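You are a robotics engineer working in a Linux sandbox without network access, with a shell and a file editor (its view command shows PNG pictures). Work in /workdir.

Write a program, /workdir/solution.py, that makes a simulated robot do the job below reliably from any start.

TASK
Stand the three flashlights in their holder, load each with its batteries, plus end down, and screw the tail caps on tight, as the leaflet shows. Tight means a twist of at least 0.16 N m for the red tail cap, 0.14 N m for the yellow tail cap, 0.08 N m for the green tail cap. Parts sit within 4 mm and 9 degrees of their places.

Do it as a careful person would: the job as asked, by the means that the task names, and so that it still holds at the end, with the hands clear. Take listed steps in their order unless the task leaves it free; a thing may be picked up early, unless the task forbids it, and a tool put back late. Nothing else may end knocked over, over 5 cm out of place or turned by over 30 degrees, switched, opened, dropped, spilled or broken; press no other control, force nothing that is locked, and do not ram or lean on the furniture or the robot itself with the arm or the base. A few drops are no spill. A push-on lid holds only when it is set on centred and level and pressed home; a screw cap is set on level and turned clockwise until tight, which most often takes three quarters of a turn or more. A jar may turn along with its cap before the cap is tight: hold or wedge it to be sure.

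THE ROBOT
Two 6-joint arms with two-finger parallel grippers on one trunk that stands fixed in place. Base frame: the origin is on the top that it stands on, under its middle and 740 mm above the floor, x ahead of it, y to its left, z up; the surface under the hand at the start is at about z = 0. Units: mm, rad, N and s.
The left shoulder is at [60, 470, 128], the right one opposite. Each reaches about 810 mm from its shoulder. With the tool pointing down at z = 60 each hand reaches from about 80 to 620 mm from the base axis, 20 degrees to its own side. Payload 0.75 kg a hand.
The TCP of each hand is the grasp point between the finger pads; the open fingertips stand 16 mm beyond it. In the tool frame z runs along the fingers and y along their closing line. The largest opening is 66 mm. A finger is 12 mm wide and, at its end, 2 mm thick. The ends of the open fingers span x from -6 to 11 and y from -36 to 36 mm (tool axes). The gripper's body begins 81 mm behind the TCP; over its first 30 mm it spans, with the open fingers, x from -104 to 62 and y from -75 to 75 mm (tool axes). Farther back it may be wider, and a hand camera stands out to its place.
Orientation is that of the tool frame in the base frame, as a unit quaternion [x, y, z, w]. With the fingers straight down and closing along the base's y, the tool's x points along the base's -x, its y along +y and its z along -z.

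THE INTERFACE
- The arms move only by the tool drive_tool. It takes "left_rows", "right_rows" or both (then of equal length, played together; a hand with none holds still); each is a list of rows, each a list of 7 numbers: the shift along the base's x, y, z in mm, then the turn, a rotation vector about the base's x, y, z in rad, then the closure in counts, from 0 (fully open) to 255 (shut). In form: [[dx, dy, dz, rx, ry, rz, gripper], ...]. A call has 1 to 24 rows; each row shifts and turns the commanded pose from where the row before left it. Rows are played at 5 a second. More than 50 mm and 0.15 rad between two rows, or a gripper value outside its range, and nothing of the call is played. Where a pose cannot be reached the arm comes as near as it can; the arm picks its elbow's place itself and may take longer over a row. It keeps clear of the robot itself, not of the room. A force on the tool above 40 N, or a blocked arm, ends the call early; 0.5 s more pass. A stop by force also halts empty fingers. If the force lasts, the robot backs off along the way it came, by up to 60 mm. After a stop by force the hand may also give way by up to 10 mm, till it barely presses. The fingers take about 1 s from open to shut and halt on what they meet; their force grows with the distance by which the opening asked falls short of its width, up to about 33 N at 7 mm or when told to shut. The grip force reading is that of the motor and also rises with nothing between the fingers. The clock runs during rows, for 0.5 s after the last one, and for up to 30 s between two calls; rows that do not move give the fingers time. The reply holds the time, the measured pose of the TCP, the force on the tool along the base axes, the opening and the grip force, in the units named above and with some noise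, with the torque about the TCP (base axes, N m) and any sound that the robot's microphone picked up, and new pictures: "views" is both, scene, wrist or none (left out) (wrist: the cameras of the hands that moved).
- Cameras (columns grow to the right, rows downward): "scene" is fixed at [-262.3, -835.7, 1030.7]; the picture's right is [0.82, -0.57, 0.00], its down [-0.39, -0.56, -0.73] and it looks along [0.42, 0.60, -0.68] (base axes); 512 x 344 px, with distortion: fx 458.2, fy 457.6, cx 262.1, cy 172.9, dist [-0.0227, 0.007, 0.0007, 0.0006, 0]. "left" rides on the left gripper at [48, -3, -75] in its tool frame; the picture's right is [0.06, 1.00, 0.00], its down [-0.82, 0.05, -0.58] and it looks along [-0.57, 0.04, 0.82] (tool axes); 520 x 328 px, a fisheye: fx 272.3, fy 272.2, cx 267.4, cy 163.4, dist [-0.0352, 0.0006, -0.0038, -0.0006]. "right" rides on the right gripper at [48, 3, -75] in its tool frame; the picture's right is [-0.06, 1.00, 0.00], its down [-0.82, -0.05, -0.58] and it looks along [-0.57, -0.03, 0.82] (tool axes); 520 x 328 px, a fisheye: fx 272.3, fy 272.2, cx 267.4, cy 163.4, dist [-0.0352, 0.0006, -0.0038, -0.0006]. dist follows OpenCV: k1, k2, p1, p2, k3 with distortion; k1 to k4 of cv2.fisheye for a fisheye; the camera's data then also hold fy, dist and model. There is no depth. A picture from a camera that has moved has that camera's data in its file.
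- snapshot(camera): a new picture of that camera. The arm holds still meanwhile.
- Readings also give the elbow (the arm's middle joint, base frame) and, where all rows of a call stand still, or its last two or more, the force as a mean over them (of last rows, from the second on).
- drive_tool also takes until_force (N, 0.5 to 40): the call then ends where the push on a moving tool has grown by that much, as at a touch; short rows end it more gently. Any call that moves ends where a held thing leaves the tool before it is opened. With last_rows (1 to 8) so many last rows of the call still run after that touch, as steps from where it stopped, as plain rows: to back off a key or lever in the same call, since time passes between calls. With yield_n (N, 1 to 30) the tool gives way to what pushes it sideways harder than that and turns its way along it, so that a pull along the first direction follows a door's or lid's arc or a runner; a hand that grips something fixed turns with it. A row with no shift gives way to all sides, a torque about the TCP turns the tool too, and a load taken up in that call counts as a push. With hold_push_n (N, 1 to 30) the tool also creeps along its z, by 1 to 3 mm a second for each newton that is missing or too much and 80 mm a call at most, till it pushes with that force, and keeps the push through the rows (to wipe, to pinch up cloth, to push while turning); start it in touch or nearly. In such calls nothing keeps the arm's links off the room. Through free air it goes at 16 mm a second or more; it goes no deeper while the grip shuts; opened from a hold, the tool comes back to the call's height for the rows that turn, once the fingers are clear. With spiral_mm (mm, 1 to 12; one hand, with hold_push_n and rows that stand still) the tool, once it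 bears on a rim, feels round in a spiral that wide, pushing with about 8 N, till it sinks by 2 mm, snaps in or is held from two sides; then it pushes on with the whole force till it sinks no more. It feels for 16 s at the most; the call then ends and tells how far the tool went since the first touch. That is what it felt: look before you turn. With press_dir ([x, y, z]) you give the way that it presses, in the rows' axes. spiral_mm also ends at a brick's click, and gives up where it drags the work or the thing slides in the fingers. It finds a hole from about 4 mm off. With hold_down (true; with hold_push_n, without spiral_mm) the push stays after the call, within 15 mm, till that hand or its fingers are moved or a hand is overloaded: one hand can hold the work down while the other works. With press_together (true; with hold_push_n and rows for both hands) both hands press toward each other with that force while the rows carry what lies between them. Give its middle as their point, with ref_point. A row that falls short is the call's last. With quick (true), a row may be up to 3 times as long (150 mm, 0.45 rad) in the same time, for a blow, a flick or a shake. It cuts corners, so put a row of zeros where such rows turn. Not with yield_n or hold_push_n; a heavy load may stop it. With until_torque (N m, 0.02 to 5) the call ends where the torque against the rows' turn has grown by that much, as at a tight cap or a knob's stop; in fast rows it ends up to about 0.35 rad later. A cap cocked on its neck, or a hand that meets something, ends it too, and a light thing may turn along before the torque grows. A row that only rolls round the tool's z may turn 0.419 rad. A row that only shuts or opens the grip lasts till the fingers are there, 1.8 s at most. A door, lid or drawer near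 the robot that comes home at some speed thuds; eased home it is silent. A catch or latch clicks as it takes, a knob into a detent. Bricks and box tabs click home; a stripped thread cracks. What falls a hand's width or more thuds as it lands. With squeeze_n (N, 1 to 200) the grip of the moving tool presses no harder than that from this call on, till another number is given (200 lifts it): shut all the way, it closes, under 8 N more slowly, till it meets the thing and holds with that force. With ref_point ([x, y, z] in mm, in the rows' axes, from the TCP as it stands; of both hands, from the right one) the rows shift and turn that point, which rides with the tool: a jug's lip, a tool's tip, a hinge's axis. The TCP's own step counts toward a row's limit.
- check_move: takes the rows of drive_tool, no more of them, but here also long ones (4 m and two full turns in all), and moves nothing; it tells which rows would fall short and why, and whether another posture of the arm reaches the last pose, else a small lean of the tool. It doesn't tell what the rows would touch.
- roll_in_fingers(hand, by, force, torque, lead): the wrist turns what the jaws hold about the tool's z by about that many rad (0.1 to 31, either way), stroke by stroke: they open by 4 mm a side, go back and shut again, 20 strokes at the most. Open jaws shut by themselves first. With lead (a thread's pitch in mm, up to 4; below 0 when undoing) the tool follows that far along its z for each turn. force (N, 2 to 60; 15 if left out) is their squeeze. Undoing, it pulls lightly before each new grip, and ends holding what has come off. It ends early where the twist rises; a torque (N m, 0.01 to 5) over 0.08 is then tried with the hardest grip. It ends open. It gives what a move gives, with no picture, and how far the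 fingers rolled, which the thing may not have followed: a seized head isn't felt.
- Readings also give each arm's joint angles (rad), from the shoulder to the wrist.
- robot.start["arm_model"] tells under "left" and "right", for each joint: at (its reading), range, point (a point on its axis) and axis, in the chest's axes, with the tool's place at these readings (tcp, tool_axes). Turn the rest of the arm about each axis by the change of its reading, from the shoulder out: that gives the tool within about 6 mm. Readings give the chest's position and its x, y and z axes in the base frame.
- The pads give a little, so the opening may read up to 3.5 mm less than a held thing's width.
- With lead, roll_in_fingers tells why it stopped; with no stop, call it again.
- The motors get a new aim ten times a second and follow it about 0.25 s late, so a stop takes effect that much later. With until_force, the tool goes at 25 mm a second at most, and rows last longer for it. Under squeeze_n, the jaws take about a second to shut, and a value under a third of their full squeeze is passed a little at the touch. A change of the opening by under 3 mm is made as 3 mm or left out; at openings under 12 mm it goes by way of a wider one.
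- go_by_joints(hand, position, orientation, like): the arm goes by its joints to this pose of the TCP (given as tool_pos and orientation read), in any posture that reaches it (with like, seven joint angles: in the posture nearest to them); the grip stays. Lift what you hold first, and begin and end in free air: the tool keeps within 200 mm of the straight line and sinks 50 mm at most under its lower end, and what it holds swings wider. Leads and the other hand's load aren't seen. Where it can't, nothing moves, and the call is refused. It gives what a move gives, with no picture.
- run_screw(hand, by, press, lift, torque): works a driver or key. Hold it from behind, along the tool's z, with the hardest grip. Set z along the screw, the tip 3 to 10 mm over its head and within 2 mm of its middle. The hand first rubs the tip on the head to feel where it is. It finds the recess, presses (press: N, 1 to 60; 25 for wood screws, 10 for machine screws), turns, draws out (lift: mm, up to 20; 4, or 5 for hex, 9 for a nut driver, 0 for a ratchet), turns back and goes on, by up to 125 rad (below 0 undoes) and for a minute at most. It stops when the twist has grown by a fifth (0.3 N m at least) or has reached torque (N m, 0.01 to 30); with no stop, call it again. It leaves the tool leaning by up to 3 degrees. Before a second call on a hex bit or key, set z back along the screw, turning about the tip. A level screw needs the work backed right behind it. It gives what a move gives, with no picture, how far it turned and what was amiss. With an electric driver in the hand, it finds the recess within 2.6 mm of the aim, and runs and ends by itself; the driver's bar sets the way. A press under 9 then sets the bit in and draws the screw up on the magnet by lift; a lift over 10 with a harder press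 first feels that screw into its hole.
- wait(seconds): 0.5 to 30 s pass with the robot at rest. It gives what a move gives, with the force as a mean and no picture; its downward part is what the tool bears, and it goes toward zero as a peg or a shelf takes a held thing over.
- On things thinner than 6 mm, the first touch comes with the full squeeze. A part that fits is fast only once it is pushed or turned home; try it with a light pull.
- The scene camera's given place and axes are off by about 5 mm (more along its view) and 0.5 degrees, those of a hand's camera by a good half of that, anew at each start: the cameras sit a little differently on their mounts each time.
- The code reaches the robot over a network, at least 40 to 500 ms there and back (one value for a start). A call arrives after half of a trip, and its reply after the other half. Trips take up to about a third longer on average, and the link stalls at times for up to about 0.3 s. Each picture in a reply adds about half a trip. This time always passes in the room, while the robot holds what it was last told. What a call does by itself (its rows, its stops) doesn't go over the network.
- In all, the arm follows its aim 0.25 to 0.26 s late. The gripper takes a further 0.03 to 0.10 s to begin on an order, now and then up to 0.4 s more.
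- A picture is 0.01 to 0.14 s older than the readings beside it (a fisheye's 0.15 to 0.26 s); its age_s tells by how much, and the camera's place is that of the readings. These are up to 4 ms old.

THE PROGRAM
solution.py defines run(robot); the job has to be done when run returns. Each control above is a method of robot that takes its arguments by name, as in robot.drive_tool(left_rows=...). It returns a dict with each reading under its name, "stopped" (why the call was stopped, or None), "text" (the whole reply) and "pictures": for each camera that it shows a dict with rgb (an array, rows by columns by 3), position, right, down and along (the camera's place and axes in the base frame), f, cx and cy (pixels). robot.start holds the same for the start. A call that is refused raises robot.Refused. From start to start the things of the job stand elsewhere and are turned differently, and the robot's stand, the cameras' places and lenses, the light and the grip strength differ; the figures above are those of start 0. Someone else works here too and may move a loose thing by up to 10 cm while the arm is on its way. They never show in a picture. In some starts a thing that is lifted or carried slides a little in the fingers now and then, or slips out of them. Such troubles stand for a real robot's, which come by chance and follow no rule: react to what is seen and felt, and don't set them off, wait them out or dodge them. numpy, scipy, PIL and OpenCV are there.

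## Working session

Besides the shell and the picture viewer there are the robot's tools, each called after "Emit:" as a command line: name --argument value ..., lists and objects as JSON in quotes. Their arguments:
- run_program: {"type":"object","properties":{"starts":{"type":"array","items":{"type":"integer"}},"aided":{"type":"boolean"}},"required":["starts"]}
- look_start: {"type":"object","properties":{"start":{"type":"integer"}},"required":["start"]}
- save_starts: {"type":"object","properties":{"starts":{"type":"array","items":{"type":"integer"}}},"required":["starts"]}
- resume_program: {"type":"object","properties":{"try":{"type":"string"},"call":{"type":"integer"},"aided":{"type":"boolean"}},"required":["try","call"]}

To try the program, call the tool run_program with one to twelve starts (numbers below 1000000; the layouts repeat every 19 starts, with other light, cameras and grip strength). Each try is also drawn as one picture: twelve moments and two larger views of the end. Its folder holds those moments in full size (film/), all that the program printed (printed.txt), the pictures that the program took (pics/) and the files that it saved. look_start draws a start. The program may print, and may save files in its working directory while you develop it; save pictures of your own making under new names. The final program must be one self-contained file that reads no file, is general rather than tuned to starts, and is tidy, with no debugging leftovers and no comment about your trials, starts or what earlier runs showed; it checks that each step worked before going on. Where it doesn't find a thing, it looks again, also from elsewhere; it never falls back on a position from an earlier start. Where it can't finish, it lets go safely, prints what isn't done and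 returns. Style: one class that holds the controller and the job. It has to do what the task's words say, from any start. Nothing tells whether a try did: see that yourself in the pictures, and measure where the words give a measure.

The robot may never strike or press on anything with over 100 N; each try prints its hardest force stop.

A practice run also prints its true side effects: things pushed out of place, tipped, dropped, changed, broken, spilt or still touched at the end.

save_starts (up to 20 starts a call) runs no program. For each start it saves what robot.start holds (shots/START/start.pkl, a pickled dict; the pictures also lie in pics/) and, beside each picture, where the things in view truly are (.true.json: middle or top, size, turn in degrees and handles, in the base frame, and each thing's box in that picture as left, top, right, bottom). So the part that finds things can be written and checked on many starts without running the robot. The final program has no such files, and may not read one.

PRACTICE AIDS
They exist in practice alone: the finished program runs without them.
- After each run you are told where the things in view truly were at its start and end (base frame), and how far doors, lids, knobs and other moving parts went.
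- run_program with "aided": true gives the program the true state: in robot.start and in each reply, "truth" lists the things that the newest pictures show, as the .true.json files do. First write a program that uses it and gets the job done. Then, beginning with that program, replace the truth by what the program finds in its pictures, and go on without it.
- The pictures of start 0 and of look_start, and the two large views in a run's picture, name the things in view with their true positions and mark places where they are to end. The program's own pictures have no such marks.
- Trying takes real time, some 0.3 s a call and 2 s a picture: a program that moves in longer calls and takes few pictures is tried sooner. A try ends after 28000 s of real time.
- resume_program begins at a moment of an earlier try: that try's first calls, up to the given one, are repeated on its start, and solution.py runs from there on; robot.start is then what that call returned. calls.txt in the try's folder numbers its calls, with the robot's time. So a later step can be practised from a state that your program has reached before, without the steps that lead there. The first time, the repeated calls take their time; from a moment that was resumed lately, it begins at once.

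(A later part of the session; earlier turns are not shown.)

```bash
cd /workdir && cat src/f_plan.py src/g_steps.py
```

```text
    # ------------------------------------------------------------ planning

    def goal_of(self, thing):
        """Where a thing is to be let go: in which base, at which poses, and how far above them it enters."""
        kit = thing.kit
        if thing.kind == "light":
            return Bag(base=self.holder, entry=SOCKET_TOP - PLATE_TOP, tilts=(0, 0.9, 1.1) if thing.fallen else (0,),
                       seats=[shift(kit.socket, SOCKET_Y, PLATE_TOP) @ spin(a) for a in circle(6)])
        entry, tilts = (17.0, (0.95, 1.1, 1.25, 1.4)) if thing.kind == "cell" else (CAP_ENTRY, (0, 0.3))
        return Bag(base=self.light_of(kit), entry=entry, tilts=tilts,
                   seats=[shift(0, 0, kit.height - entry) @ spin(a) for a in circle(24)])

    def light_of(self, kit):
        return next(t for t in self.things if t.kit is kit and t.kind == "light")

    def hover_height(self, thing):
        """How far above its grasp the hand waits, with the fingertips clear of the thing."""
        return {"light": 56.0, "cap": 40.0, "cell": thing.radius + 28}[thing.kind]

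    def rate_picks(self, arm, thing, pose, grasps):
        world = self.world(arm, [thing], with_other=False)
        world.floor = -12.0
        return rate(arm.hand, [pose @ G for G in grasps], (0, self.hover_height(thing)), hand_balls(open_width(thing)), world)

    def rate_seats(self, arm, thing, goal, grasp):
        """How awkward each seat of a goal is for a thing held with this grasp."""
        poses = [self.pose(goal.base) @ seat @ grasp for seat in goal.seats]
        world = self.world(arm, [thing] + [goal.base] * (thing.kind != "light"), with_other=False)
        world.floor = -12.0
        return rate(arm.hand, poses, (0, goal.entry + 16), hand_balls(grip_width(thing) + 14), world)

    def plan(self, thing, pose, goal):
        """The best arm and grasp to take a thing from a pose to a goal, or None; a held thing keeps its grasp."""
        if pose is None:
            cost = self.rate_seats(thing.parent, thing, goal, inverse(thing.pose)).min()
            return Bag(cost=cost, arm=thing.parent, grasp=None) if np.isfinite(cost) else None
        lying = abs(pose[2, 2]) < 0.5
        down = np.arctan2(-pose[2, 1], -pose[2, 0])
        spins = down + np.array([0, -0.25, 0.25]) if lying else circle(24)
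        period = 4 if len(goal.seats) == 6 else 1
        best = Bag(cost=np.inf)
        for arm in (arm for arm in self.arms if self.load(arm) in (None, thing)):
            for tilt, roll in [(tilt, roll) for tilt in goal.tilts for roll in ((0, np.pi) if tilt else (0,))]:
                grasps = [spin(a) @ grasp_pose(thing, tilt, roll) for a in spins]
                costs = self.rate_picks(arm, thing, pose, grasps) + 0.7 * (tilt - goal.tilts[len(goal.tilts) // 3])**2 + 1.5 * roll
                costs += 25 * (spins - down)**2 if lying else 0.5 * (tilt > 0)
                costs += 0.4 * self.setbacks * self.rng.uniform(size=len(costs))
                for n in range(period):
                    if np.isfinite(costs[n::period]).any():
                        costs[n::period] += self.rate_seats(arm, thing, goal, grasps[n]).min()
                if costs.min() < best.cost:
                    best = Bag(cost=costs.min(), arm=arm, grasp=grasps[np.argmin(costs)])
        return best if np.isfinite(best.cost) else None

    def plan_relay(self, thing, pose, goal=None):
        """A free spot on the table, as a goal, from which an arm can go on to the goal; with the plan to get there.

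        A cell is laid down there, and so is anything that stands on its wrong end; all else is stood up.
        """
        spots = map_points()[::3, ::3][ndimage.binary_erosion(self.bare, np.ones((7, 7)))[::3, ::3]]
        inverted = self.pose(thing)[2, 2] < -0.5
        lay = inverted or thing.kind == "cell"
        world = Bag(**{**vars(self.world(self.arms[0], [thing], False)), "floor": -99.0})
        room = gaps(spots + 12 * UP, world) - (max(thing.length / 2, thing.radius) if lay else thing.radius)
        reach = np.array([np.linalg.norm((spots - SHOULDER[hand])[:, :2], axis=1) for hand in HANDS])
        order = np.argsort(reach.max(0) - 2 * np.minimum(room, 60))
        best = Bag(cost=np.inf)
        for count, n in enumerate(order[room[order] > 18][:150]):
            if count >= 24 and np.isfinite(best.cost):
                break
            stance = stances(thing, True)[-2 - self.rng.integers(24)] if lay else np.eye(4)
            resting = shift(*(spots[n] - middle(thing, stance) * [1, 1, 0])) @ stance
            tilts = (2.2, 2.4) if inverted else (1.2, 1.55, 1.9) if lay else (0, 0.25, 0.5, 0.8)
            stop = Bag(base=None, entry=0.0, tilts=tilts, seats=[resting @ spin(a) for a in circle(24)])
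            second = Bag(cost=0.0) if goal is None or inverted else self.plan(thing, resting, goal)
            first = second and self.plan(thing, pose, stop)
            if first and first.cost + second.cost + ramp(room[n], 50, 15) < best.cost:
                best = Bag(cost=first.cost + second.cost + ramp(room[n], 50, 15), plan=first, goal=stop)
        return best if np.isfinite(best.cost) else None

    # ------------------------------------------------------------ handling

    def set_opening(self, arm, width):
        grip = int(round(255 * max(1 - width / FULL_OPENING, 0)))
        if grip != arm.grip:
            arm.grip = grip
            self.play(arm, [], still=2)

    def miss(self, arm, goal, tip):
        """How far the tool's point tip is from where it is at the goal: sideways, and upward."""
        d = apply(self.pose(arm), tip) - apply(goal, tip)
        return np.hypot(d[0], d[1]), d[2]

    def steer(self, arm, goal, tip, sideways, upward=2.0, step=6.0):
        """Moves to a pose, and on until the point tip is within these distances of its place."""
        bias, stalls = arm.free_bias, 0
        for _ in range(5):
            off, high = self.miss(arm, goal, tip)
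            turned = np.abs(self.pose(arm) - goal)[:3, :3].max()
            if off < sideways and abs(high) < upward and turned < 0.03:
                break
            if np.hypot(off, high) > 5 or turned > 0.04:
                self.glide(arm, goal, step, tip)
                stalls += np.hypot(*self.miss(arm, goal, tip)) > max(5, 0.85 * np.hypot(off, high))
            else:
                self.trim(arm, goal, tip, sideways, upward)
            if stalls == 2:
                arm.free_bias = bias
                raise Mishap(f"the {arm.hand} arm is held up")

    def arrive(self, arm, goal, heights):
        """Travels to the first of these heights above a pose that the arm reaches with room around it."""
        world, on_tool = self.world(arm, with_other=False), self.on_tool(arm)
        postures = [q for q in (backward(arm.hand, shift(0, 0, z) @ goal) for z in heights) if q is not None]
        if not postures:
            raise Mishap(f"the {arm.hand} arm can't reach that far")
        self.travel(arm, next((q for q in postures if clearance(arm.hand, q, on_tool, world).min() > 20), postures[-1]))

    def take_hold(self, arm, thing, grasp):
        """Brings the open hand down on a thing, under the eye of its camera, and grips it."""
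        def goal(height=0.0):
            return shift(0, 0, height) @ self.pose(thing) @ grasp

        hover = self.hover_height(thing)
        self.set_opening(arm, open_width(thing))
        self.arrive(arm, goal(), hover + np.array([70, 45, 20, 0]))
        self.look([arm], thing)
        self.steer(arm, goal(hover), PADS, 2.5, 5.0, 10.0)
        view, = self.look([arm], thing)
        if thing.kind == "cell" and plus_sign(view, thing, self.relative(thing, arm.camera)[0], self.pose(thing)[2, :3]) < 0:
            self.forget(thing)
            raise Mishap(f"the {thing.name} has its plus end the other way")
        self.steer(arm, goal(9), PADS, 2.0, 4.0)
        self.look([arm], thing)
        for height in (0.0, 2.0, 3.5):
            self.steer(arm, goal(height), PADS, 1.2, 1.2, 4.0)
            self.set_opening(arm, 0)
            excess = self.opening(arm) - grip_width(thing)
            if -5 < excess < 1.5:
                return
            self.set_opening(arm, open_width(thing))
            if excess < 0:
                break
        raise Mishap(f"the fingers did not close on the {thing.name}")

    def pick(self, arm, thing, grasp):
        """Takes a thing from the table and lifts it."""
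        self.take_hold(arm, thing, grasp)
        self.attach(thing, arm)
        self.centre_in_fingers(thing)
        self.rise(arm, 45, 8.0)
        self.look([arm], thing)

    def centre_in_fingers(self, thing):
        """Tells the filter that the closing fingers have brought a thing's axis midway between them."""
        about_pads = adjoint(inverse(thing.pose) @ shift(*PADS))
        self.cov[thing.slot, thing.slot] += about_pads @ np.diag(np.array([0.8, 3, 0.8, 0.03, 0.03, 0.03])**2) @ about_pads.T
        axis, pinch = thing.pose[:3, 2], apply(inverse(thing.pose), PADS) * UP
        pose = frame(Rotation.align_vectors(axis * [1, 0, 1], axis)[0].as_matrix() @ thing.pose[:3, :3])
        pose[:3, 3] = apply(thing.pose, pinch) * [1, 0, 1] - apply(pose, pinch)
        normal = unit(np.cross(axis, [0, 1, 0]))
        spread = np.diag([1e4, 0.3**2, 1e4, 10, 10, 10])
        spread[3:, 3:] -= (10 - 0.015**2) * np.outer(normal, normal)
        self.constrain(thing, thing.parent, pose, about_pads @ spread @ about_pads.T)

    def least_known_way(self, thing, base):
        """The level direction in which a thing's place in a base is least known, scaled by that doubt."""
        H = self.pose(thing)[:2, :3] @ self.relative(thing, base)[1][:3]
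        values, vectors = np.linalg.eigh(H @ self.cov @ H.T)
        return vectors[:, 1] * np.sqrt(values[1])

    def line_up(self, arm, thing, goal):
        """Carries a held thing to just above its goal.

        Returns the tool's pose for any height above the seat, and the arms whose cameras see it.
        """
        costs = self.rate_seats(arm, thing, goal, inverse(thing.pose))
        seat, watcher = goal.seats[np.argmin(costs)], self.other(arm)
        eyes, watched = [arm], [thing] + [goal.base] * (goal.base is not None)
        if not np.isfinite(costs.min()):
            raise Mishap(f"the {thing.name} can't be brought to its place the way it is held")

        def tool(height):
            return self.pose(goal.base) @ shift(0, 0, height) @ seat @ inverse(thing.pose)

        self.arrive(arm, tool(goal.entry), (42, 32, 22))
        mouth = apply(self.pose(goal.base) @ seat, UP * goal.entry)
        if goal.base is not None and self.load(watcher) is None and self.watch(watcher, mouth, mouth - self.pose(arm.camera)[:3, 3]):
            eyes.append(watcher)
        self.look(eyes, *watched)
        self.steer(arm, tool(goal.entry + 16), thing.pose[:3, 3], 2.5, 5.0)
        self.look(eyes, *watched)
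        if goal.base is not None:
            self.steer(arm, tool(goal.entry + 6), thing.pose[:3, 3], 1.0, 3.0)
            for attempt in range(4):
                self.look(eyes, *watched)
                blind = self.least_known_way(thing, goal.base)
                if attempt < 2 and np.linalg.norm(blind) > 0.6 and watcher in eyes:
                    self.watch(watcher, mouth, blind)
                elif self.miss(arm, tool(0), thing.pose[:3, 3])[0] < 1.0:
                    break
                self.steer(arm, tool(goal.entry + 6), thing.pose[:3, 3], 0.7, 3.0)
        return tool, eyes

    def insert(self, arm, thing, goal, press):
        """Lowers a held thing into its base, down to the seat and by press beyond; returns the arms that watch."""
        tool, eyes = self.line_up(arm, thing, goal)
        tip = thing.pose[:3, 3]
        for twist in {"light": (0, 0.15, -0.3, 0.45, -0.6), "cell": (0, 0), "cap": ()}[thing.kind]:
            thing.pose = thing.pose @ spin(twist)
            self.glide(arm, tool(goal.entry - 9), 3.0, tip, free=False)
            if self.miss(arm, tool(0), tip)[1] < goal.entry - 5.5:
                break
        if self.miss(arm, tool(0), tip)[1] < goal.entry - 5.5 or thing.kind == "cap":
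            self.glide(arm, tool(-press), 3.0, tip, free=False)
            self.look(eyes, goal.base, thing)
            off, high = self.miss(arm, tool(0), thing.pose[:3, 3])
            if off < 4 and high < max(goal.entry - 9, 2.2):
                return eyes
        raise Mishap(f"the {thing.name} does not go in")

    def let_go(self, arm, thing, base):
        self.relax(arm)
        self.attach(thing, base)
        self.cov[thing.slot, thing.slot] += np.diag(np.array([1.5, 1.5, 3, 0.03, 0.03, 0.03])**2)
        self.set_opening(arm, open_width(thing))

    def set_down(self, arm, thing, goal):
        """Puts a held thing on the table."""
        tool, _ = self.line_up(arm, thing, goal)
        self.steer(arm, tool(4), thing.pose[:3, 3], 4.0, 2.0)
        self.glide(arm, shift(0, 0, -2) @ tool(0), 2.5, thing.pose[:3, 3], free=False)
        self.let_go(arm, thing, None)
        self.rest_on_table(thing)
        thing.fallen = abs(thing.pose[2, 2]) < 0.5
        self.rise(arm, self.hover_height(thing), 10.0)
        self.look([arm], thing)

    def fetch(self, thing):
        """Gets a thing into a hand that can take it to its goal, by way of the table if need be."""
        goal = self.goal_of(thing)
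        for _ in range(3):
            pose = None if thing.parent in self.arms else self.pose(thing)
            direct = self.plan(thing, pose, goal)
            relay = direct is None and self.plan_relay(thing, pose, goal)
            if not (direct or relay):
                break
            plan = direct or relay.plan
            if pose is not None:
                self.pick(plan.arm, thing, plan.grasp)
            if direct:
                return plan.arm, goal
            self.set_down(plan.arm, thing, relay.goal)
        raise Mishap(f"no way was found to handle the {thing.name}")

    def roll(self, arm, end, step, lead=0.0, **options):
        """Turns the last joint to the angle end, advancing by lead for each turn; returns why it was stopped."""
        angle, axis = end - arm.q[5], arm.command[:3, 2]
        count = 1 + int(abs(angle) / step)
        return self.drive(arm, [np.concatenate([axis * lead / 2 / np.pi, axis]) * angle / count] * count, **options)

    def roll_range(self, arm, cap):
        """The angles between which the last joint can turn from where it is, the hand around a cap touching nothing."""
        def gaps_at_angles(with_other):
            world = self.world(arm, [cap, cap.parent], with_other)
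            return clearance(arm.hand, q, hand_balls(grip_width(cap) + 16), world).min(1)

        angles = np.linspace(Q_LOW[5], Q_HIGH[5], 41) * 0.95
        q = np.column_stack([np.tile(self.posture(arm)[:5], (len(angles), 1)), angles])
        if (gaps_at_angles(True) < np.minimum(gaps_at_angles(False), 25) - 1).any():
            self.park(self.other(arm))
        gap, now = gaps_at_angles(True), np.argmin(np.abs(angles - arm.q[5]))
        runs = ndimage.label(gap >= min(4, gap[now]))[0]
        return angles[runs == runs[now]][[0, -1]]

    # ------------------------------------------------------------ the job

    def settle(self, light):
        """Tells the filter that a flashlight, left to itself, stands upright somewhere in its socket."""
        seat = max(self.goal_of(light).seats, key=lambda T: T[:3, 0] @ light.pose[:3, 0])
        self.cov[light.slot, light.slot] += np.diag(np.array([1, 1, 2, 0.03, 0.03, 0.03])**2)
        self.constrain(light, self.holder, seat, np.diag(np.array([0.6, 0.6, 0.2, 0.002, 0.002, 0.03])**2))

    def stand_light(self, light):
        arm, goal = self.fetch(light)
        eyes = self.insert(arm, light, goal, 1.0)
        self.let_go(arm, light, self.holder)
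        self.settle(light)
        light.done = True
        self.rise(arm, self.hover_height(light), 10.0)
        self.look(eyes, light)

    def load_cell(self, cell):
        arm, goal = self.fetch(cell)
        light, eyes = goal.base, self.insert(arm, cell, goal, 0.0)
        self.set_opening(arm, open_width(cell))
        if (self.share(self.snap(arm), cell) or 0) > 0.3:
            self.set_opening(arm, 0)
            raise Mishap(f"the {cell.name} does not slide down")
        cell.parent, cell.pose, cell.done = None, None, True
        if all(t.done for t in self.things if t.kind == "cell" and t.kit is cell.kit):
            light.parts[-1].material = PALE
        self.settle(light)
        self.rise(arm, 40, 10.0)
        self.look(eyes[-1:])

    def headroom(self, arm, cap):
        """How far above a cap's middle an arm can hold its tool point with the hand upright."""
        d = middle(cap, self.pose(cap)) - SHOULDER[arm.hand]
        return np.sqrt(max(REACH**2 - d[0]**2 - d[1]**2, 0)) - HAND - d[2]

    def align(self, arm, cap):
        """Centres the open hand on a cap's axis, the cap as deep between the fingers as the arm's reach demands."""
        for _ in range(3):
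            self.look([arm], cap.parent, cap)
            held, deeper = self.relative(arm, cap)[0], np.clip(10 - self.headroom(arm, cap), 0, 22)
            goal = self.pose(cap) @ spin(np.arctan2(-held[1, 0], -held[0, 0])) @ grasp_pose(cap, 0) @ shift(0, 0, deeper)
            off, high = self.miss(arm, goal, PADS)
            if off < 1.5 and abs(high) < 3 and held[2, 2] < -0.999:
                break
            self.steer(arm, goal, PADS, 1.0, 2.0, 4.0)

    def regrip(self, arm, cap):
        """Lets go of a cap, turns the wrist back as far as it goes and grips the cap again; returns the wrist's other end."""
        self.relax(arm)
        self.set_opening(arm, grip_width(cap) + 16)
        if self.relative(arm, cap)[0][2, 2] > -0.995:
            self.align(arm, cap)
        low, high = self.roll_range(arm, cap)
        self.roll(arm, low, 0.14)
        self.align(arm, cap)
        self.set_opening(arm, 0)
        if abs(self.opening(arm) - grip_width(cap) + 1.5) > 3:
            raise Mishap(f"the fingers did not close on the {cap.name}")
        return high

    def recover(self):
        """Gets the hands into free air after a mishap, and notes what has slipped out of them."""
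        for arm in self.arms:
            thing = self.load(arm)
            if thing is not None and self.opening(arm) < grip_width(thing) - 8:
                thing.fallen = True
                self.forget(thing)
            self.relax(arm)
            if self.load(arm) is None and arm.grip == 255 and self.opening(arm) > 5:
                self.set_opening(arm, self.opening(arm) + 16)
            if clearance(arm.hand, self.posture(arm), self.on_tool(arm), self.world(arm, with_other=False)).min() < 20:
                self.rise(arm, 45, 8.0)
        for light in self.things:
            if light.kind == "light" and light.done and self.is_known(light):
                self.settle(light)

    def attempt(self, action, *arguments):
        """Does something; after a mishap it says so, gets the hands clear and returns False."""
        for n, (call, given) in enumerate([(action, arguments)] + [(self.recover, ())] * 2):
            try:
                call(*given)
                return n == 0
            except (Mishap, self.robot.Refused) as mishap:
                self.note(f"{mishap}")
        return False

    def carry_out(self, step, thing):
        """Does one step of the job, trying again after a mishap; if it has to give up, it puts the thing down."""
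        def begin():
            for needed in (self.holder, thing):
                if not self.is_known(needed):
                    self.search(needed)
            step(thing)

        def put_away():
            relay = self.plan_relay(thing, None)
            if relay is None:
                raise Mishap(f"no place was found for the {thing.name}")
            self.set_down(relay.plan.arm, thing, relay.goal)

        for self.setbacks in range(10):
            if self.setbacks < 7 and not thing.done:
                self.attempt(begin)
            elif thing.parent in self.arms:
                self.attempt(put_away)

    def note(self, text):
        print(text)
```

```bash
cd /workdir && cat src/d_vis.py
```

```text
# ---------------------------------------------------------------- pictures

def project(lens, P):
    """Pixels of points in the frame of a fisheye camera."""
    r, k = np.hypot(P[..., 0], P[..., 1]) + 1e-9, lens.dist
    t = np.minimum(np.arctan2(r, P[..., 2]), 1.4)
    s = t * (1 + t**2 * (k[0] + t**2 * (k[1] + t**2 * (k[2] + t**2 * k[3])))) / r
    return P[..., :2] * s[..., None] * lens.f + lens.c


def unproject(lens, uv):
    """Unit rays of pixels."""
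    xy, k = (uv - lens.c) / lens.f, lens.dist
    t = d = np.linalg.norm(xy, axis=-1) + 1e-9
    for _ in range(6):
        t = np.minimum(d / (1 + t**2 * (k[0] + t**2 * (k[1] + t**2 * (k[2] + t**2 * k[3])))), 1.5)
    return np.concatenate([xy * (np.sin(t) / d)[..., None], np.cos(t)[..., None]], -1)


def read_picture(picture):
    """A picture with its lens, its given pose and a likeness map for each material and for the table."""
    rgb = cv2.GaussianBlur(picture["rgb"].astype(np.float32), (0, 0), 0.6)
    r, g, b = np.moveaxis((rgb + 5) / (rgb + 5).sum(2, keepdims=True), 2, 0)
    value, tint = rgb.max(2), np.hypot(r - 0.34, b - 0.325)
    like = np.stack([
        ramp(g, 0.305, 0.265) * ramp(r, 0.39, 0.46),
        ramp(b, 0.185, 0.135) * ramp(g, 0.27, 0.31) * ramp(r - g, -0.03, 0.02),
        ramp(g - r, 0.0, 0.06) * ramp(g - b, 0.03, 0.08),
        ramp(b - r, 0.06, 0.15) * ramp(b - g, 0.03, 0.08),
        np.maximum(ramp(value, 85, 50) * ramp(tint, 0.16, 0.09), ramp(value, 50, 30)),
        ramp(value, 170, 130) * ramp(tint, 0.085, 0.05),
        ramp(value, 60, 110) * ramp(tint, 0.10, 0.06)], 0).astype(np.float32)
    wood = ramp(r - b, 0.09, 0.13) * ramp(r - g, 0.03, 0.06) * ramp(g, 0.28, 0.30) * ramp(b, 0.13, 0.16)
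    lens = Bag(f=np.array([picture["f"], picture["fy"]]), c=np.array([picture["cx"], picture["cy"]]),
               dist=np.array(picture["dist"], float))
    axes = np.column_stack([picture["right"], picture["down"], picture["along"]])
    pose = frame(Rotation.from_matrix(axes).as_matrix(), picture["position"])
    return Bag(picture=picture, rgb=rgb, like=like, wood=wood.astype(np.float32), lens=lens, pose=pose)


def clear_of_fingers(view, mount, opening):
    """The pixels that show the room: 1 there, 0 on the fingers and outside the lens's circle."""
    rows, columns = view.wood.shape
    hidden = np.ones((rows, columns), np.uint8)
    cv2.circle(hidden, tuple(int(c) for c in view.lens.c), int(0.96 * view.lens.f[0]), 0, -1)
    hidden[[0, -1]] = hidden[:, [0, -1]] = 1
    a, b, c, d = FINGER + [0, opening / 2, 0]
    corners = [a + [0, 90, -40], a + [0, 0, -40], a, b, c, c + 0.8 * (d - c), d + [4, 0, 0], d + [4, 90, 0]]
    line = np.vstack([np.linspace(p, q, 8) for p, q in zip(corners, corners[1:] + corners[:1])])
    for side in (-1, 1):
        cv2.fillPoly(hidden, [project(view.lens, apply(inverse(mount), line * [1, side, 1])).astype(np.int32)], 1)
    return 1 - cv2.dilate(hidden, np.ones((5, 5), np.uint8)).astype(np.float32)


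def bare_table(view):
    """The pixels well inside a stretch of smooth wood."""
    grey = np.log(cv2.GaussianBlur(view.rgb.sum(2), (0, 0), 0.8) + 30)
    smooth = np.hypot(*np.gradient(grey)) < 0.06
    return cv2.erode(((view.wood > 0.4) * smooth * view.clear).astype(np.float32), np.ones((9, 9)))


def sample(image, uv):
    flat = uv.reshape(-1, 2).astype(np.float32)
    pad = 256 - len(flat) % 256
    grid = np.concatenate([flat, np.zeros((pad, 2), np.float32)]).reshape(-1, 256, 2)
    out = cv2.remap(image, grid, None, cv2.INTER_LINEAR, borderMode=cv2.BORDER_CONSTANT)
    return out.reshape(-1, *image.shape[2:])[:len(flat)].reshape(uv.shape[:-1] + image.shape[2:])


# ---------------------------------------------------------------- models of the parts

def walls(low, high):
    """Outward planes (normal, offset) between two rings of corners."""
    n = unit(np.cross(np.roll(low, -1, 0) - low, high - low))
    return np.column_stack([n, (n * low).sum(1)])


def solid(material, sides, z0, z1, size0, size1=None, centre=(0, 0), bore=None, trust=1.0):
    """An upright prism or cone (sides 0: round); a size is the distance from its middle to a side."""
    centre, size1 = np.array(centre, float), size0 if size1 is None else size1

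    def ring(size, z):
        count = sides or 40
        a = circle(count) + np.pi / count
        xy = centre + np.array(size) / np.cos(np.pi / count) * np.column_stack([np.cos(a), np.sin(a)])
        return np.column_stack([xy, np.full(count, z)])

    def lines(a, b, count):
        t = (np.arange(count)[:, None, None] + 0.5) / count
        return (a + t * (b - a)).reshape(-1, 3), np.tile(b - a, (count, 1))

    rings = [ring(size0, z0), ring(size1, z1)] + ([ring(bore[0], z0), ring(bore[1], z1)] if bore else [])
    edges = [lines(r, np.roll(r, -1, 0), {0: 1, 4: 20, 6: 7}[sides]) for r in rings]
    if sides == 6:
        edges.append(lines(rings[0], rings[1], 4))
    return Bag(material=material, sides=sides, z=(z0, z1), size=(size0, size1), centre=centre, trust=trust,
               given=(material, sides, bore, trust),
               planes=np.vstack([walls(rings[0], rings[1]), [0, 0, -1, -z0], [0, 0, 1, z1]]),
               bore=walls(rings[2], rings[3]) if bore else None,
               points=np.vstack([e[0] for e in edges]), tangents=np.vstack([e[1] for e in edges]))


def make_things():
    """The holder, and for each kit its flashlight, cells and cap."""
    def thing(name, kind, kit, colour, radius, length, anchor, parts):
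        area = 900 if kind == "holder" else radius * length * (1.0 if kind == "light" else 1.5)
        return Bag(name=name, kind=kind, kit=kit, colour=colour, radius=radius, length=length, parts=parts, area=area,
                   anchor=np.array(anchor, float), parent=None, pose=None, last_place=None, fallen=False, done=False)

    parts = [solid(SLATE, 4, 2.3, PLATE_TOP, (130, 50))]
    for k in KITS:
        bore, at = k.flat + 0.85, (k.socket, SOCKET_Y)
        parts += [solid(k.colour, 6, PLATE_TOP, SOCKET_TOP - 1.7, bore + 4, centre=at, bore=(bore, bore)),
                  solid(k.colour, 6, SOCKET_TOP - 1.7, SOCKET_TOP, bore + 4, centre=at, bore=(bore, bore + 1.5))]
    things = [thing("holder", "holder", None, YELLOW, 140, SOCKET_TOP, (KITS[1].socket, SOCKET_Y, 22), parts)]
    for k in KITS:
        neck, lip = k.height - THREAD_LENGTH, k.height - 1.4
        things.append(thing(f"{k.name} flashlight", "light", k, k.colour, k.flat * 1.1, k.height, (0, 0, k.height * 0.55), [
            solid(BLACK, 6, 0, 21.5, k.flat), solid(k.colour, 0, 21.5, 41, k.flat - 0.6, k.tube),
            solid(k.colour, 0, 41, neck, k.tube), solid(PALE, 0, neck, lip, k.thread),
            solid(PALE, 0, lip, k.height, k.thread, k.thread - 0.8, bore=(k.bore, k.bore + 1.3)),
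            solid(BLACK, 0, lip - 1, lip + 0.02, k.bore)]))
        things.append(thing(f"{k.name} tail cap", "cap", k, k.colour, k.cap, CAP_HEIGHT, (0, 0, CAP_HEIGHT / 2), [
            solid(k.colour, 0, 0, CAP_HEIGHT - 2, k.cap), solid(k.colour, 0, CAP_HEIGHT - 2, CAP_HEIGHT, k.cap, k.cap - 1.4)]))
        r, end = k.cell_radius, k.cell_length
        for n in range(k.cells):
            things.append(thing(f"{k.cell} cell {n + 1}", "cell", k, BLUE, r, end, (0, 0, (k.band + end) / 2), [
                solid(PALE, 0, 2.3, k.band, r), solid(BLUE, 0, k.band, k.band + 4, r),
                solid(BLUE, 0, k.band + 4, end - 5, r, trust=0.2), solid(BLUE, 0, end - 5, end - 0.1, r),
                solid(PALE, 0, end - 0.1, end, r - 0.8)]))
    for index, one in enumerate(things):
        one.slot = slice(36 + 6 * index, 42 + 6 * index)
    return things


def assembly(holder, lights):
    """The holder with these flashlights in their sockets, as one body."""
    whole = Bag(**vars(holder))
    for light in lights:
        at = np.array([light.kit.socket, SOCKET_Y, PLATE_TOP])
        whole.parts = whole.parts + [solid(*p.given[:2], p.z[0] + at[2], p.z[1] + at[2], *p.size, at[:2], *p.given[2:]) for p in light.parts]
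        whole.length = max(whole.length, at[2] + light.length)
        if light.colour == holder.colour:
            whole.anchor, whole.area = at + UP * light.length / 2, light.area
    return whole


def middle(thing, pose):
    return apply(pose, UP * thing.length / 2)


def stances(thing, fallen):
    """The poses in which a thing may rest on the table; after a fall there are more of them."""
    if thing.kind == "holder":
        return [spin(a) for a in circle(60)]
    standing = [spin(a) for a in circle(24)[:4 if thing.kind == "light" else 1]]
    height = thing.kit.flat if thing.kind == "light" else thing.radius
    slope = np.arctan((thing.kit.flat - thing.kit.tube) / thing.length) if thing.kind == "light" else 0
    lying = [spin(a) @ frame(turn(1, np.pi / 2 + slope), UP * (height + (0 if fallen else REST_LIFT))) for a in circle(48 if thing.kind == "light" else 24)]
    if not fallen:
        return lying if thing.kind == "cell" else standing
    return standing + lying + [frame(turn(0, np.pi), UP * thing.length)]


# ---------------------------------------------------------------- fitting models to pictures

def span(planes, eye, rays):
    """Where rays from eye enter and leave a convex body."""
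    slope = rays @ planes[:, :3].T
    t = (planes[:, 3] - planes[:, :3] @ eye) / np.where(np.abs(slope) < 1e-9, 1e-9, slope)
    return np.where(slope < 0, t, -1e9).max(1), np.where(slope >= 0, t, 1e9).min(1)


def cast(bodies, rays):
    """Depth, material and body number along camera rays; a body is a thing and its pose in the camera."""
    depth, material, owner = np.full(len(rays), 1e9), np.full(len(rays), OTHER), np.full(len(rays), -1)
    for number, (thing, T) in enumerate(bodies):
        centre = middle(thing, T)
        near = np.flatnonzero(centre @ centre - (rays @ centre)**2 < thing.radius**2 + thing.length**2 / 4 + 60)
        eye, local = inverse(T)[:3, 3], rays[near] @ T[:3, :3]
        for part in thing.parts if len(near) else []:
            enter, leave = span(part.planes, eye, local)
            if part.bore is not None:
                a, b = span(part.bore, eye, local)
                enter = np.where((a <= enter) & (enter < b), b, enter)
            hit = (enter < leave) & (enter > 0) & (enter < depth[near])
            depth[near[hit]], material[near[hit]], owner[near[hit]] = enter[hit], part.material, number
    return depth, material, owner


def edge_points(parts, eye):
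    """Points, tangents and trust of all edges of a body, and of its round parts' outlines seen from eye."""
    edges = [(p.points, p.tangents, np.ones(len(p.points))) for p in parts]
    for p in parts:
        length = p.z[1] - p.z[0]
        if p.sides == 0 and length > 3:
            d, slope = eye[:2] - p.centre, (p.size[1] - p.size[0]) / length
            half = np.arccos(np.clip((p.size[0] + slope * (eye[2] - p.z[0])) / np.hypot(*d), -1, 1))
            count = 4 if length < 9 else 10 if length < 32 else 26
            t = (np.arange(count)[:, None] + 0.5) / count
            for a in np.arctan2(d[1], d[0]) + np.array([half, -half]):
                low, high = (np.array([*(p.centre + s * np.array([np.cos(a), np.sin(a)])), z]) for s, z in zip(p.size, p.z))
                edges.append((low + t * (high - low), np.tile(high - low, (count, 1)), np.full(count, p.trust)))
    return [np.concatenate(column) for column in zip(*edges)]


def image_normals(lens, T, points, tangents):
    uv = project(lens, apply(T, points))
    return uv, unit(project(lens, apply(T, points + 0.01 * tangents)) - uv)[:, ::-1] * [1, -1]


def contour(view, thing, T, others=()):
    """The visible edges of a thing that part two materials, with normals from the inner to the outer."""
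    points, tangents, trust = edge_points(thing.parts, inverse(T)[:3, 3])
    uv, normal = image_normals(view.lens, T, points, tangents)
    inside = sample(view.clear, uv) > 0.99
    points, trust, uv, normal = points[inside], trust[inside], uv[inside], normal[inside]
    far = np.linalg.norm(apply(T, points), axis=1)
    rays = unproject(view.lens, uv + np.array([-2.0, -0.5, 0.5, 2.0])[:, None, None] * normal).reshape(-1, 3)
    depth, material, owner = (a.reshape(4, -1) for a in cast([(thing, T), *others], rays))
    swap = np.where((owner[1] == 0) & (owner[2] == 0), material[1] > material[2], owner[2] == 0)
    inner, outer = np.where(swap, material[2], material[1]), np.where(swap, material[1], material[2])
    good = ((inner != outer) & (material[0] == material[1]) & (material[2] == material[3])
            & (depth[1:3].min(0) > far - 4 - far / 25) & (owner[1:3] == 0).any(0)
            & ((owner[1:3] <= 0) | (depth[1:3] > far - 1)).all(0)
            & ~((np.minimum(inner, outer) == BLACK) & (np.maximum(inner, outer) == SLATE)))
    return Bag(points=points[good], uv=uv[good], normal=np.where(swap[:, None], -normal, normal)[good],
               inner=inner[good], outer=outer[good], trust=trust[good], near=ramp(far[good], 260, 150), share=inside.mean())


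def likeness(view, materials, uv):
    """How well the picture at uv (first axis: one row for each material given) shows those materials."""
    out = np.zeros(uv.shape[:-1], np.float32)
    for m in np.unique(materials):
        if m != OTHER:
            out[materials == m] = sample(view.like[m], uv[materials == m])
    return out


def match(view, edge, shifts):
    """How well a contour lies on the picture at each of these shifts, from 0 to 1."""
    some = slice(None, None, max(1, len(edge.uv) // 90))
    uv, n, inner = edge.uv[some, None] + shifts, edge.normal[some, None], edge.inner[some]
    weight = np.where(inner <= BLUE, 1.0, 0.4)
    return weight @ (likeness(view, inner, uv - 2 * n) - likeness(view, inner, uv + 2 * n)) / weight.sum()


def shift_grid(reach):
    axis = np.arange(-(reach // 2), reach // 2 + 1) * 2.0
    return np.stack(np.meshgrid(axis, axis), -1).reshape(-1, 2)


def find_edges(view, edge, reach):
    """For each contour point, the offset along its normal to the edge in the picture, and its quality.

    From near by, shiny outlines mirror the room, so there an edge counts even without the right colours.
    """
    s = np.arange(-reach - 3, reach + 3.1, 0.5)
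    uv = edge.uv[:, None] + s[:, None] * edge.normal[:, None]
    along = edge.normal[:, None, ::-1] * [1, -1]
    rgb = (sample(view.rgb, uv) + sample(view.rgb, uv + along) + sample(view.rgb, uv - along)) / 3
    inner, outer = likeness(view, edge.inner, uv), likeness(view, edge.outer, uv)
    mid, clear = np.arange(5, len(s) - 5), sample(view.clear, uv) > 0.99
    near, pale = edge.near[:, None], edge.inner[:, None] == PALE
    deep = likeness(view, edge.inner, uv[:, mid] - 5 * edge.normal[:, None])
    fits = np.maximum(inner[:, mid - 4], near * deep) * (1 - 0.85 * inner[:, mid + 4])
    fits *= np.where(edge.outer[:, None] == OTHER, 1, 0.4 + 0.6 * outer[:, mid + 4])
    fits = np.maximum(fits, near * np.where(pale, 0.5, 0.4 * (1 - inner[:, mid + 4]))) * clear[:, mid - 4] * clear[:, mid + 4]
    slope = np.zeros(uv.shape[:2])
    slope[:, 1:-1] = np.linalg.norm(rgb[:, 2:] - rgb[:, :-2], axis=2)
    peak = (slope[:, mid] >= slope[:, mid - 1]) & (slope[:, mid] > slope[:, mid + 1])
    quality = peak * fits * ramp(slope[:, mid], 2, 14)
    best = np.argmax(quality * (slope[:, mid] + 1e-6)**0.3 * (1 - 0.4 * (s[mid] / (reach + 0.5))**2), 1)
    rows, k = np.arange(len(best)), mid[best]
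    a, b, c = slope[rows, k - 1], slope[rows, k], slope[rows, k + 1]
    return s[k] + np.clip(0.25 * (a - c) / np.minimum(a - 2 * b + c, -1e-6), -0.5, 0.5), quality[rows, best]


def pixel_motions(lens, T, points):
    """How the pixels of a body's points move with a small motion of the body: (points, 2, 6)."""
    P = apply(T, points)
    by_shift = np.stack([(project(lens, P + 0.01 * axis) - project(lens, P)) / 0.01 for axis in T[:3, :3].T], -1)
    return np.concatenate([by_shift, np.cross(points[:, None], by_shift)], -1)


def fit(view, outline, T, spread):
    """Fits a body to a picture, from its expected pose T in the camera and that pose's covariance.

    outline gives the body's contour at a pose. The result holds the small motion to the pose found,
    what the picture alone tells of it (info, pull) and the share of the contour that it bears out.
    """
    edge, d = outline(T), np.zeros(6)
    if len(edge.uv) < 20:
        return None
    J = pixel_motions(view.lens, T, edge.points)
    whole = J.mean(0)
    doubt = whole @ spread @ whole.T + np.eye(2)
    if np.trace(doubt) > 6:
        shifts = shift_grid(min(3.2 * np.sqrt(np.linalg.eigvalsh(doubt)[1]), 50))
        score = match(view, edge, shifts) - 0.015 * ((shifts @ np.linalg.inv(doubt)) * shifts).sum(1)
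        d = spread @ whole.T @ np.linalg.solve(doubt, shifts[np.argmax(score)])
    warp = np.sqrt(np.einsum("nij,jk,nik->n", J - whole, spread, J - whole).max())
    prior = np.linalg.inv(spread)
    warp += 0.7 * np.sqrt(np.trace(doubt)) * edge.near.mean()
    for reach in (12, 9, 6, 4, 3, 2)[0 if warp > 5 else 1 if warp > 3 else 2 if warp > 1.5 else 3:]:
        now = T @ nudge(d)
        edge = outline(now)
        if len(edge.uv) < 20:
            return None
        offset, quality = find_edges(view, edge, reach)
        J = np.einsum("ni,nij->nj", edge.normal, pixel_motions(view.lens, now, edge.points))
        target, left = J @ d + offset, offset
        for scale in reach / np.array([1.5, 2.5, 3, 3, 3]):
            weight = edge.trust * quality * (quality > 0.1) / (1 + (left / scale)**2)**2 * min(1, 50 / len(offset)) / 0.4**2
            info, pull = J.T @ (weight[:, None] * J), J.T @ (weight * target)
            d = np.linalg.solve(info + prior, pull)
            left = target - J @ d
    counts = edge.trust * np.where(edge.inner == PALE, 0.3, 1)
    borne = (quality > 0.15) & (np.abs(left) < 1.0)
    return Bag(motion=d, pose=T @ nudge(d), info=info, pull=pull, edge=edge, borne=borne,
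               support=counts @ borne / counts.sum(), count=(borne & (edge.inner != PALE)).sum(), surprise=d @ prior @ d)


def finger_contour(view, T):
    """The edges of the fully open fingers, for the tool's pose T in the camera."""
    a, b, c, d = FINGER + [0, FULL_OPENING / 2, 0]
    points, tangents = [], []
    for p, q, t in ((a, b, np.linspace(0.1, 0.97, 24)), (b, c, np.linspace(0.2, 0.8, 8)), (c, d, np.linspace(0.04, 0.7, 16))):
        for side in (-1, 1):
            points.append((p + t[:, None] * (q - p)) * [1, side, 1])
            tangents.append(np.tile((q - p) * [side, 1, side], (len(t), 1)))
    points = np.vstack(points)
    uv, normal = image_normals(view.lens, T, points, np.vstack(tangents))
    return Bag(points=points, uv=uv, normal=normal, inner=np.full(len(uv), BLACK),
               outer=np.full(len(uv), OTHER), trust=np.ones(len(uv)), near=np.zeros(len(uv)))


def spread_on_table(thing, pose, place, heading, height=0.4, lean=0.004):
    """The covariance, in its own frame, of the pose of a thing that rests on something level."""
    to_body = adjoint(inverse(pose) @ shift(*middle(thing, pose)[:2], pose[2, 3]))
    return to_body @ np.diag(np.array([place, place, height, lean, lean, heading])**2) @ to_body.T


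def picture_doubt(thing, T, point):
    """The covariance of the errors that stay in a fit around this point of a thing, however sharp the picture."""
    ray = point - inverse(T)[:3, 3]
    far, doubt = np.linalg.norm(ray), np.eye(6) * 0.005**2
    doubt[:3, :3] = np.eye(3) * (0.1 + far / 1200)**2 + np.outer(ray, ray) * ((0.15 + far / 1100) / thing.radius)**2
    doubt = adjoint(shift(*point)) @ doubt @ adjoint(shift(*point)).T
    doubt[5, 5] += (thing.kind == "light") * (far / 250 / thing.radius)**2
    return doubt


def colour_share(view, thing, T, others, least=0.0):
    """The mean likeness of the pixels that a thing's coloured faces should fill; None if too small a part shows."""
    uv = project(view.lens, apply(T, np.vstack([p.points for p in thing.parts])))
    uv = np.stack(np.meshgrid(*np.linspace(uv.min(0), uv.max(0), 26).T), -1).reshape(-1, 2)
    rays = unproject(view.lens, uv)
    material = cast([(thing, T)], rays)[1]
    mine = (material <= BLUE) & (cast([(thing, T), *others], rays)[2] == 0) & (sample(view.clear, uv) > 0.99)
    return likeness(view, material[mine], uv[mine]).mean() if mine.sum() > max(25, least * (material <= BLUE).sum()) else None


def plus_sign(view, cell, T, up):
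    """How much whiter a picture is on a cell's plus band than beyond its other end: a log of the ratio."""
    facing = unit((unit(inverse(T)[:3, 3]) + 0.6 * up) * [1, 1, 0]) * cell.radius
    z = np.linspace(2.5, 9, 6)
    uv = project(view.lens, apply(T, facing + UP * np.array([cell.kit.band - z, cell.length + z])[..., None]))
    if sample(view.clear, uv).min() < 0.99:
        return 0.0
    plus, minus = sample(view.rgb, uv).min(-1).mean(1) + 1
    return np.log(plus / minus)


def detect(view, camera, thing, others, fallen):
    """Poses (score, pose in the base frame) where a picture shows such a thing; others are known bodies."""
    mask = (view.like[thing.colour] > 0.5) & (view.clear > 0.99)
    pixels = np.argwhere(mask)[:, ::-1].astype(float)
    _, material, _ = cast(others, unproject(view.lens, pixels))
    mask[mask] = material != thing.colour
    mask = cv2.morphologyEx(mask.astype(np.uint8), cv2.MORPH_CLOSE, np.ones((3, 3), np.uint8))
    count, labels, stats, centres = cv2.connectedComponentsWithStats(mask)
    found, poses, into = [], stances(thing, fallen), inverse(camera)

    def under(pixel, pose):
        """The pose moved over the table so that the thing's anchor is seen at that pixel."""
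        ray, anchor = camera[:3, :3] @ unproject(view.lens, pixel), apply(pose, thing.anchor)
        return shift(*(camera[:3, 3] + ray * (anchor[2] - camera[2, 3]) / min(ray[2], -0.05) - anchor)) @ pose

    def polarity(stance, T):
        lying_cell = thing.kind == "cell" and abs(stance[2, 2]) < 0.5
        return ramp(plus_sign(view, thing, T, stance[2, :3]), -0.1, 0.2) if lying_cell else 1

    for blob in range(1, count):
        anchor = apply(under(centres[blob], poses[0]), thing.anchor)
        scale = view.lens.f[0] / np.linalg.norm(anchor - camera[:3, 3])
        if not 0.25 < stats[blob, 4] / (thing.area * scale**2) < 5 or stats[blob, 4] < 25 or scale < 0.38:
            continue
        shifts, tries = shift_grid(min(4 + 0.3 * stats[blob, 2:4].max(), 30)), []
        for pose in poses:
            edge = contour(view, thing, into @ under(centres[blob], pose))
            if len(edge.uv) >= 20:
                score = match(view, edge, shifts)
                pose = under(centres[blob] + shifts[np.argmax(score)], pose)
                tries.append((score.max() * polarity(pose, into @ pose), pose))
        rays = unproject(view.lens, np.argwhere(labels == blob)[:, ::-1].astype(float))
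        for score, pose in sorted(tries, key=lambda t: -t[0])[:3]:
            result = score > 0.2 and fit(view, lambda T: contour(view, thing, T, others), into @ pose,
                                         spread_on_table(thing, pose, 2 / scale, 0.15, 3, 0.02))
            if result and result.edge.share > 0.7:
                share = colour_share(view, thing, result.pose, others) or 0
                covered = (cast([(thing, result.pose)], rays)[1] == thing.colour).mean()
                score = result.support * ramp(share, 0.2, 0.7) * ramp(covered, 0.75, 0.96) * polarity(pose, result.pose)
                if score > 0.35:
                    found.append((score + 0.05 * min(scale, 1), camera @ result.pose))
    return found
```

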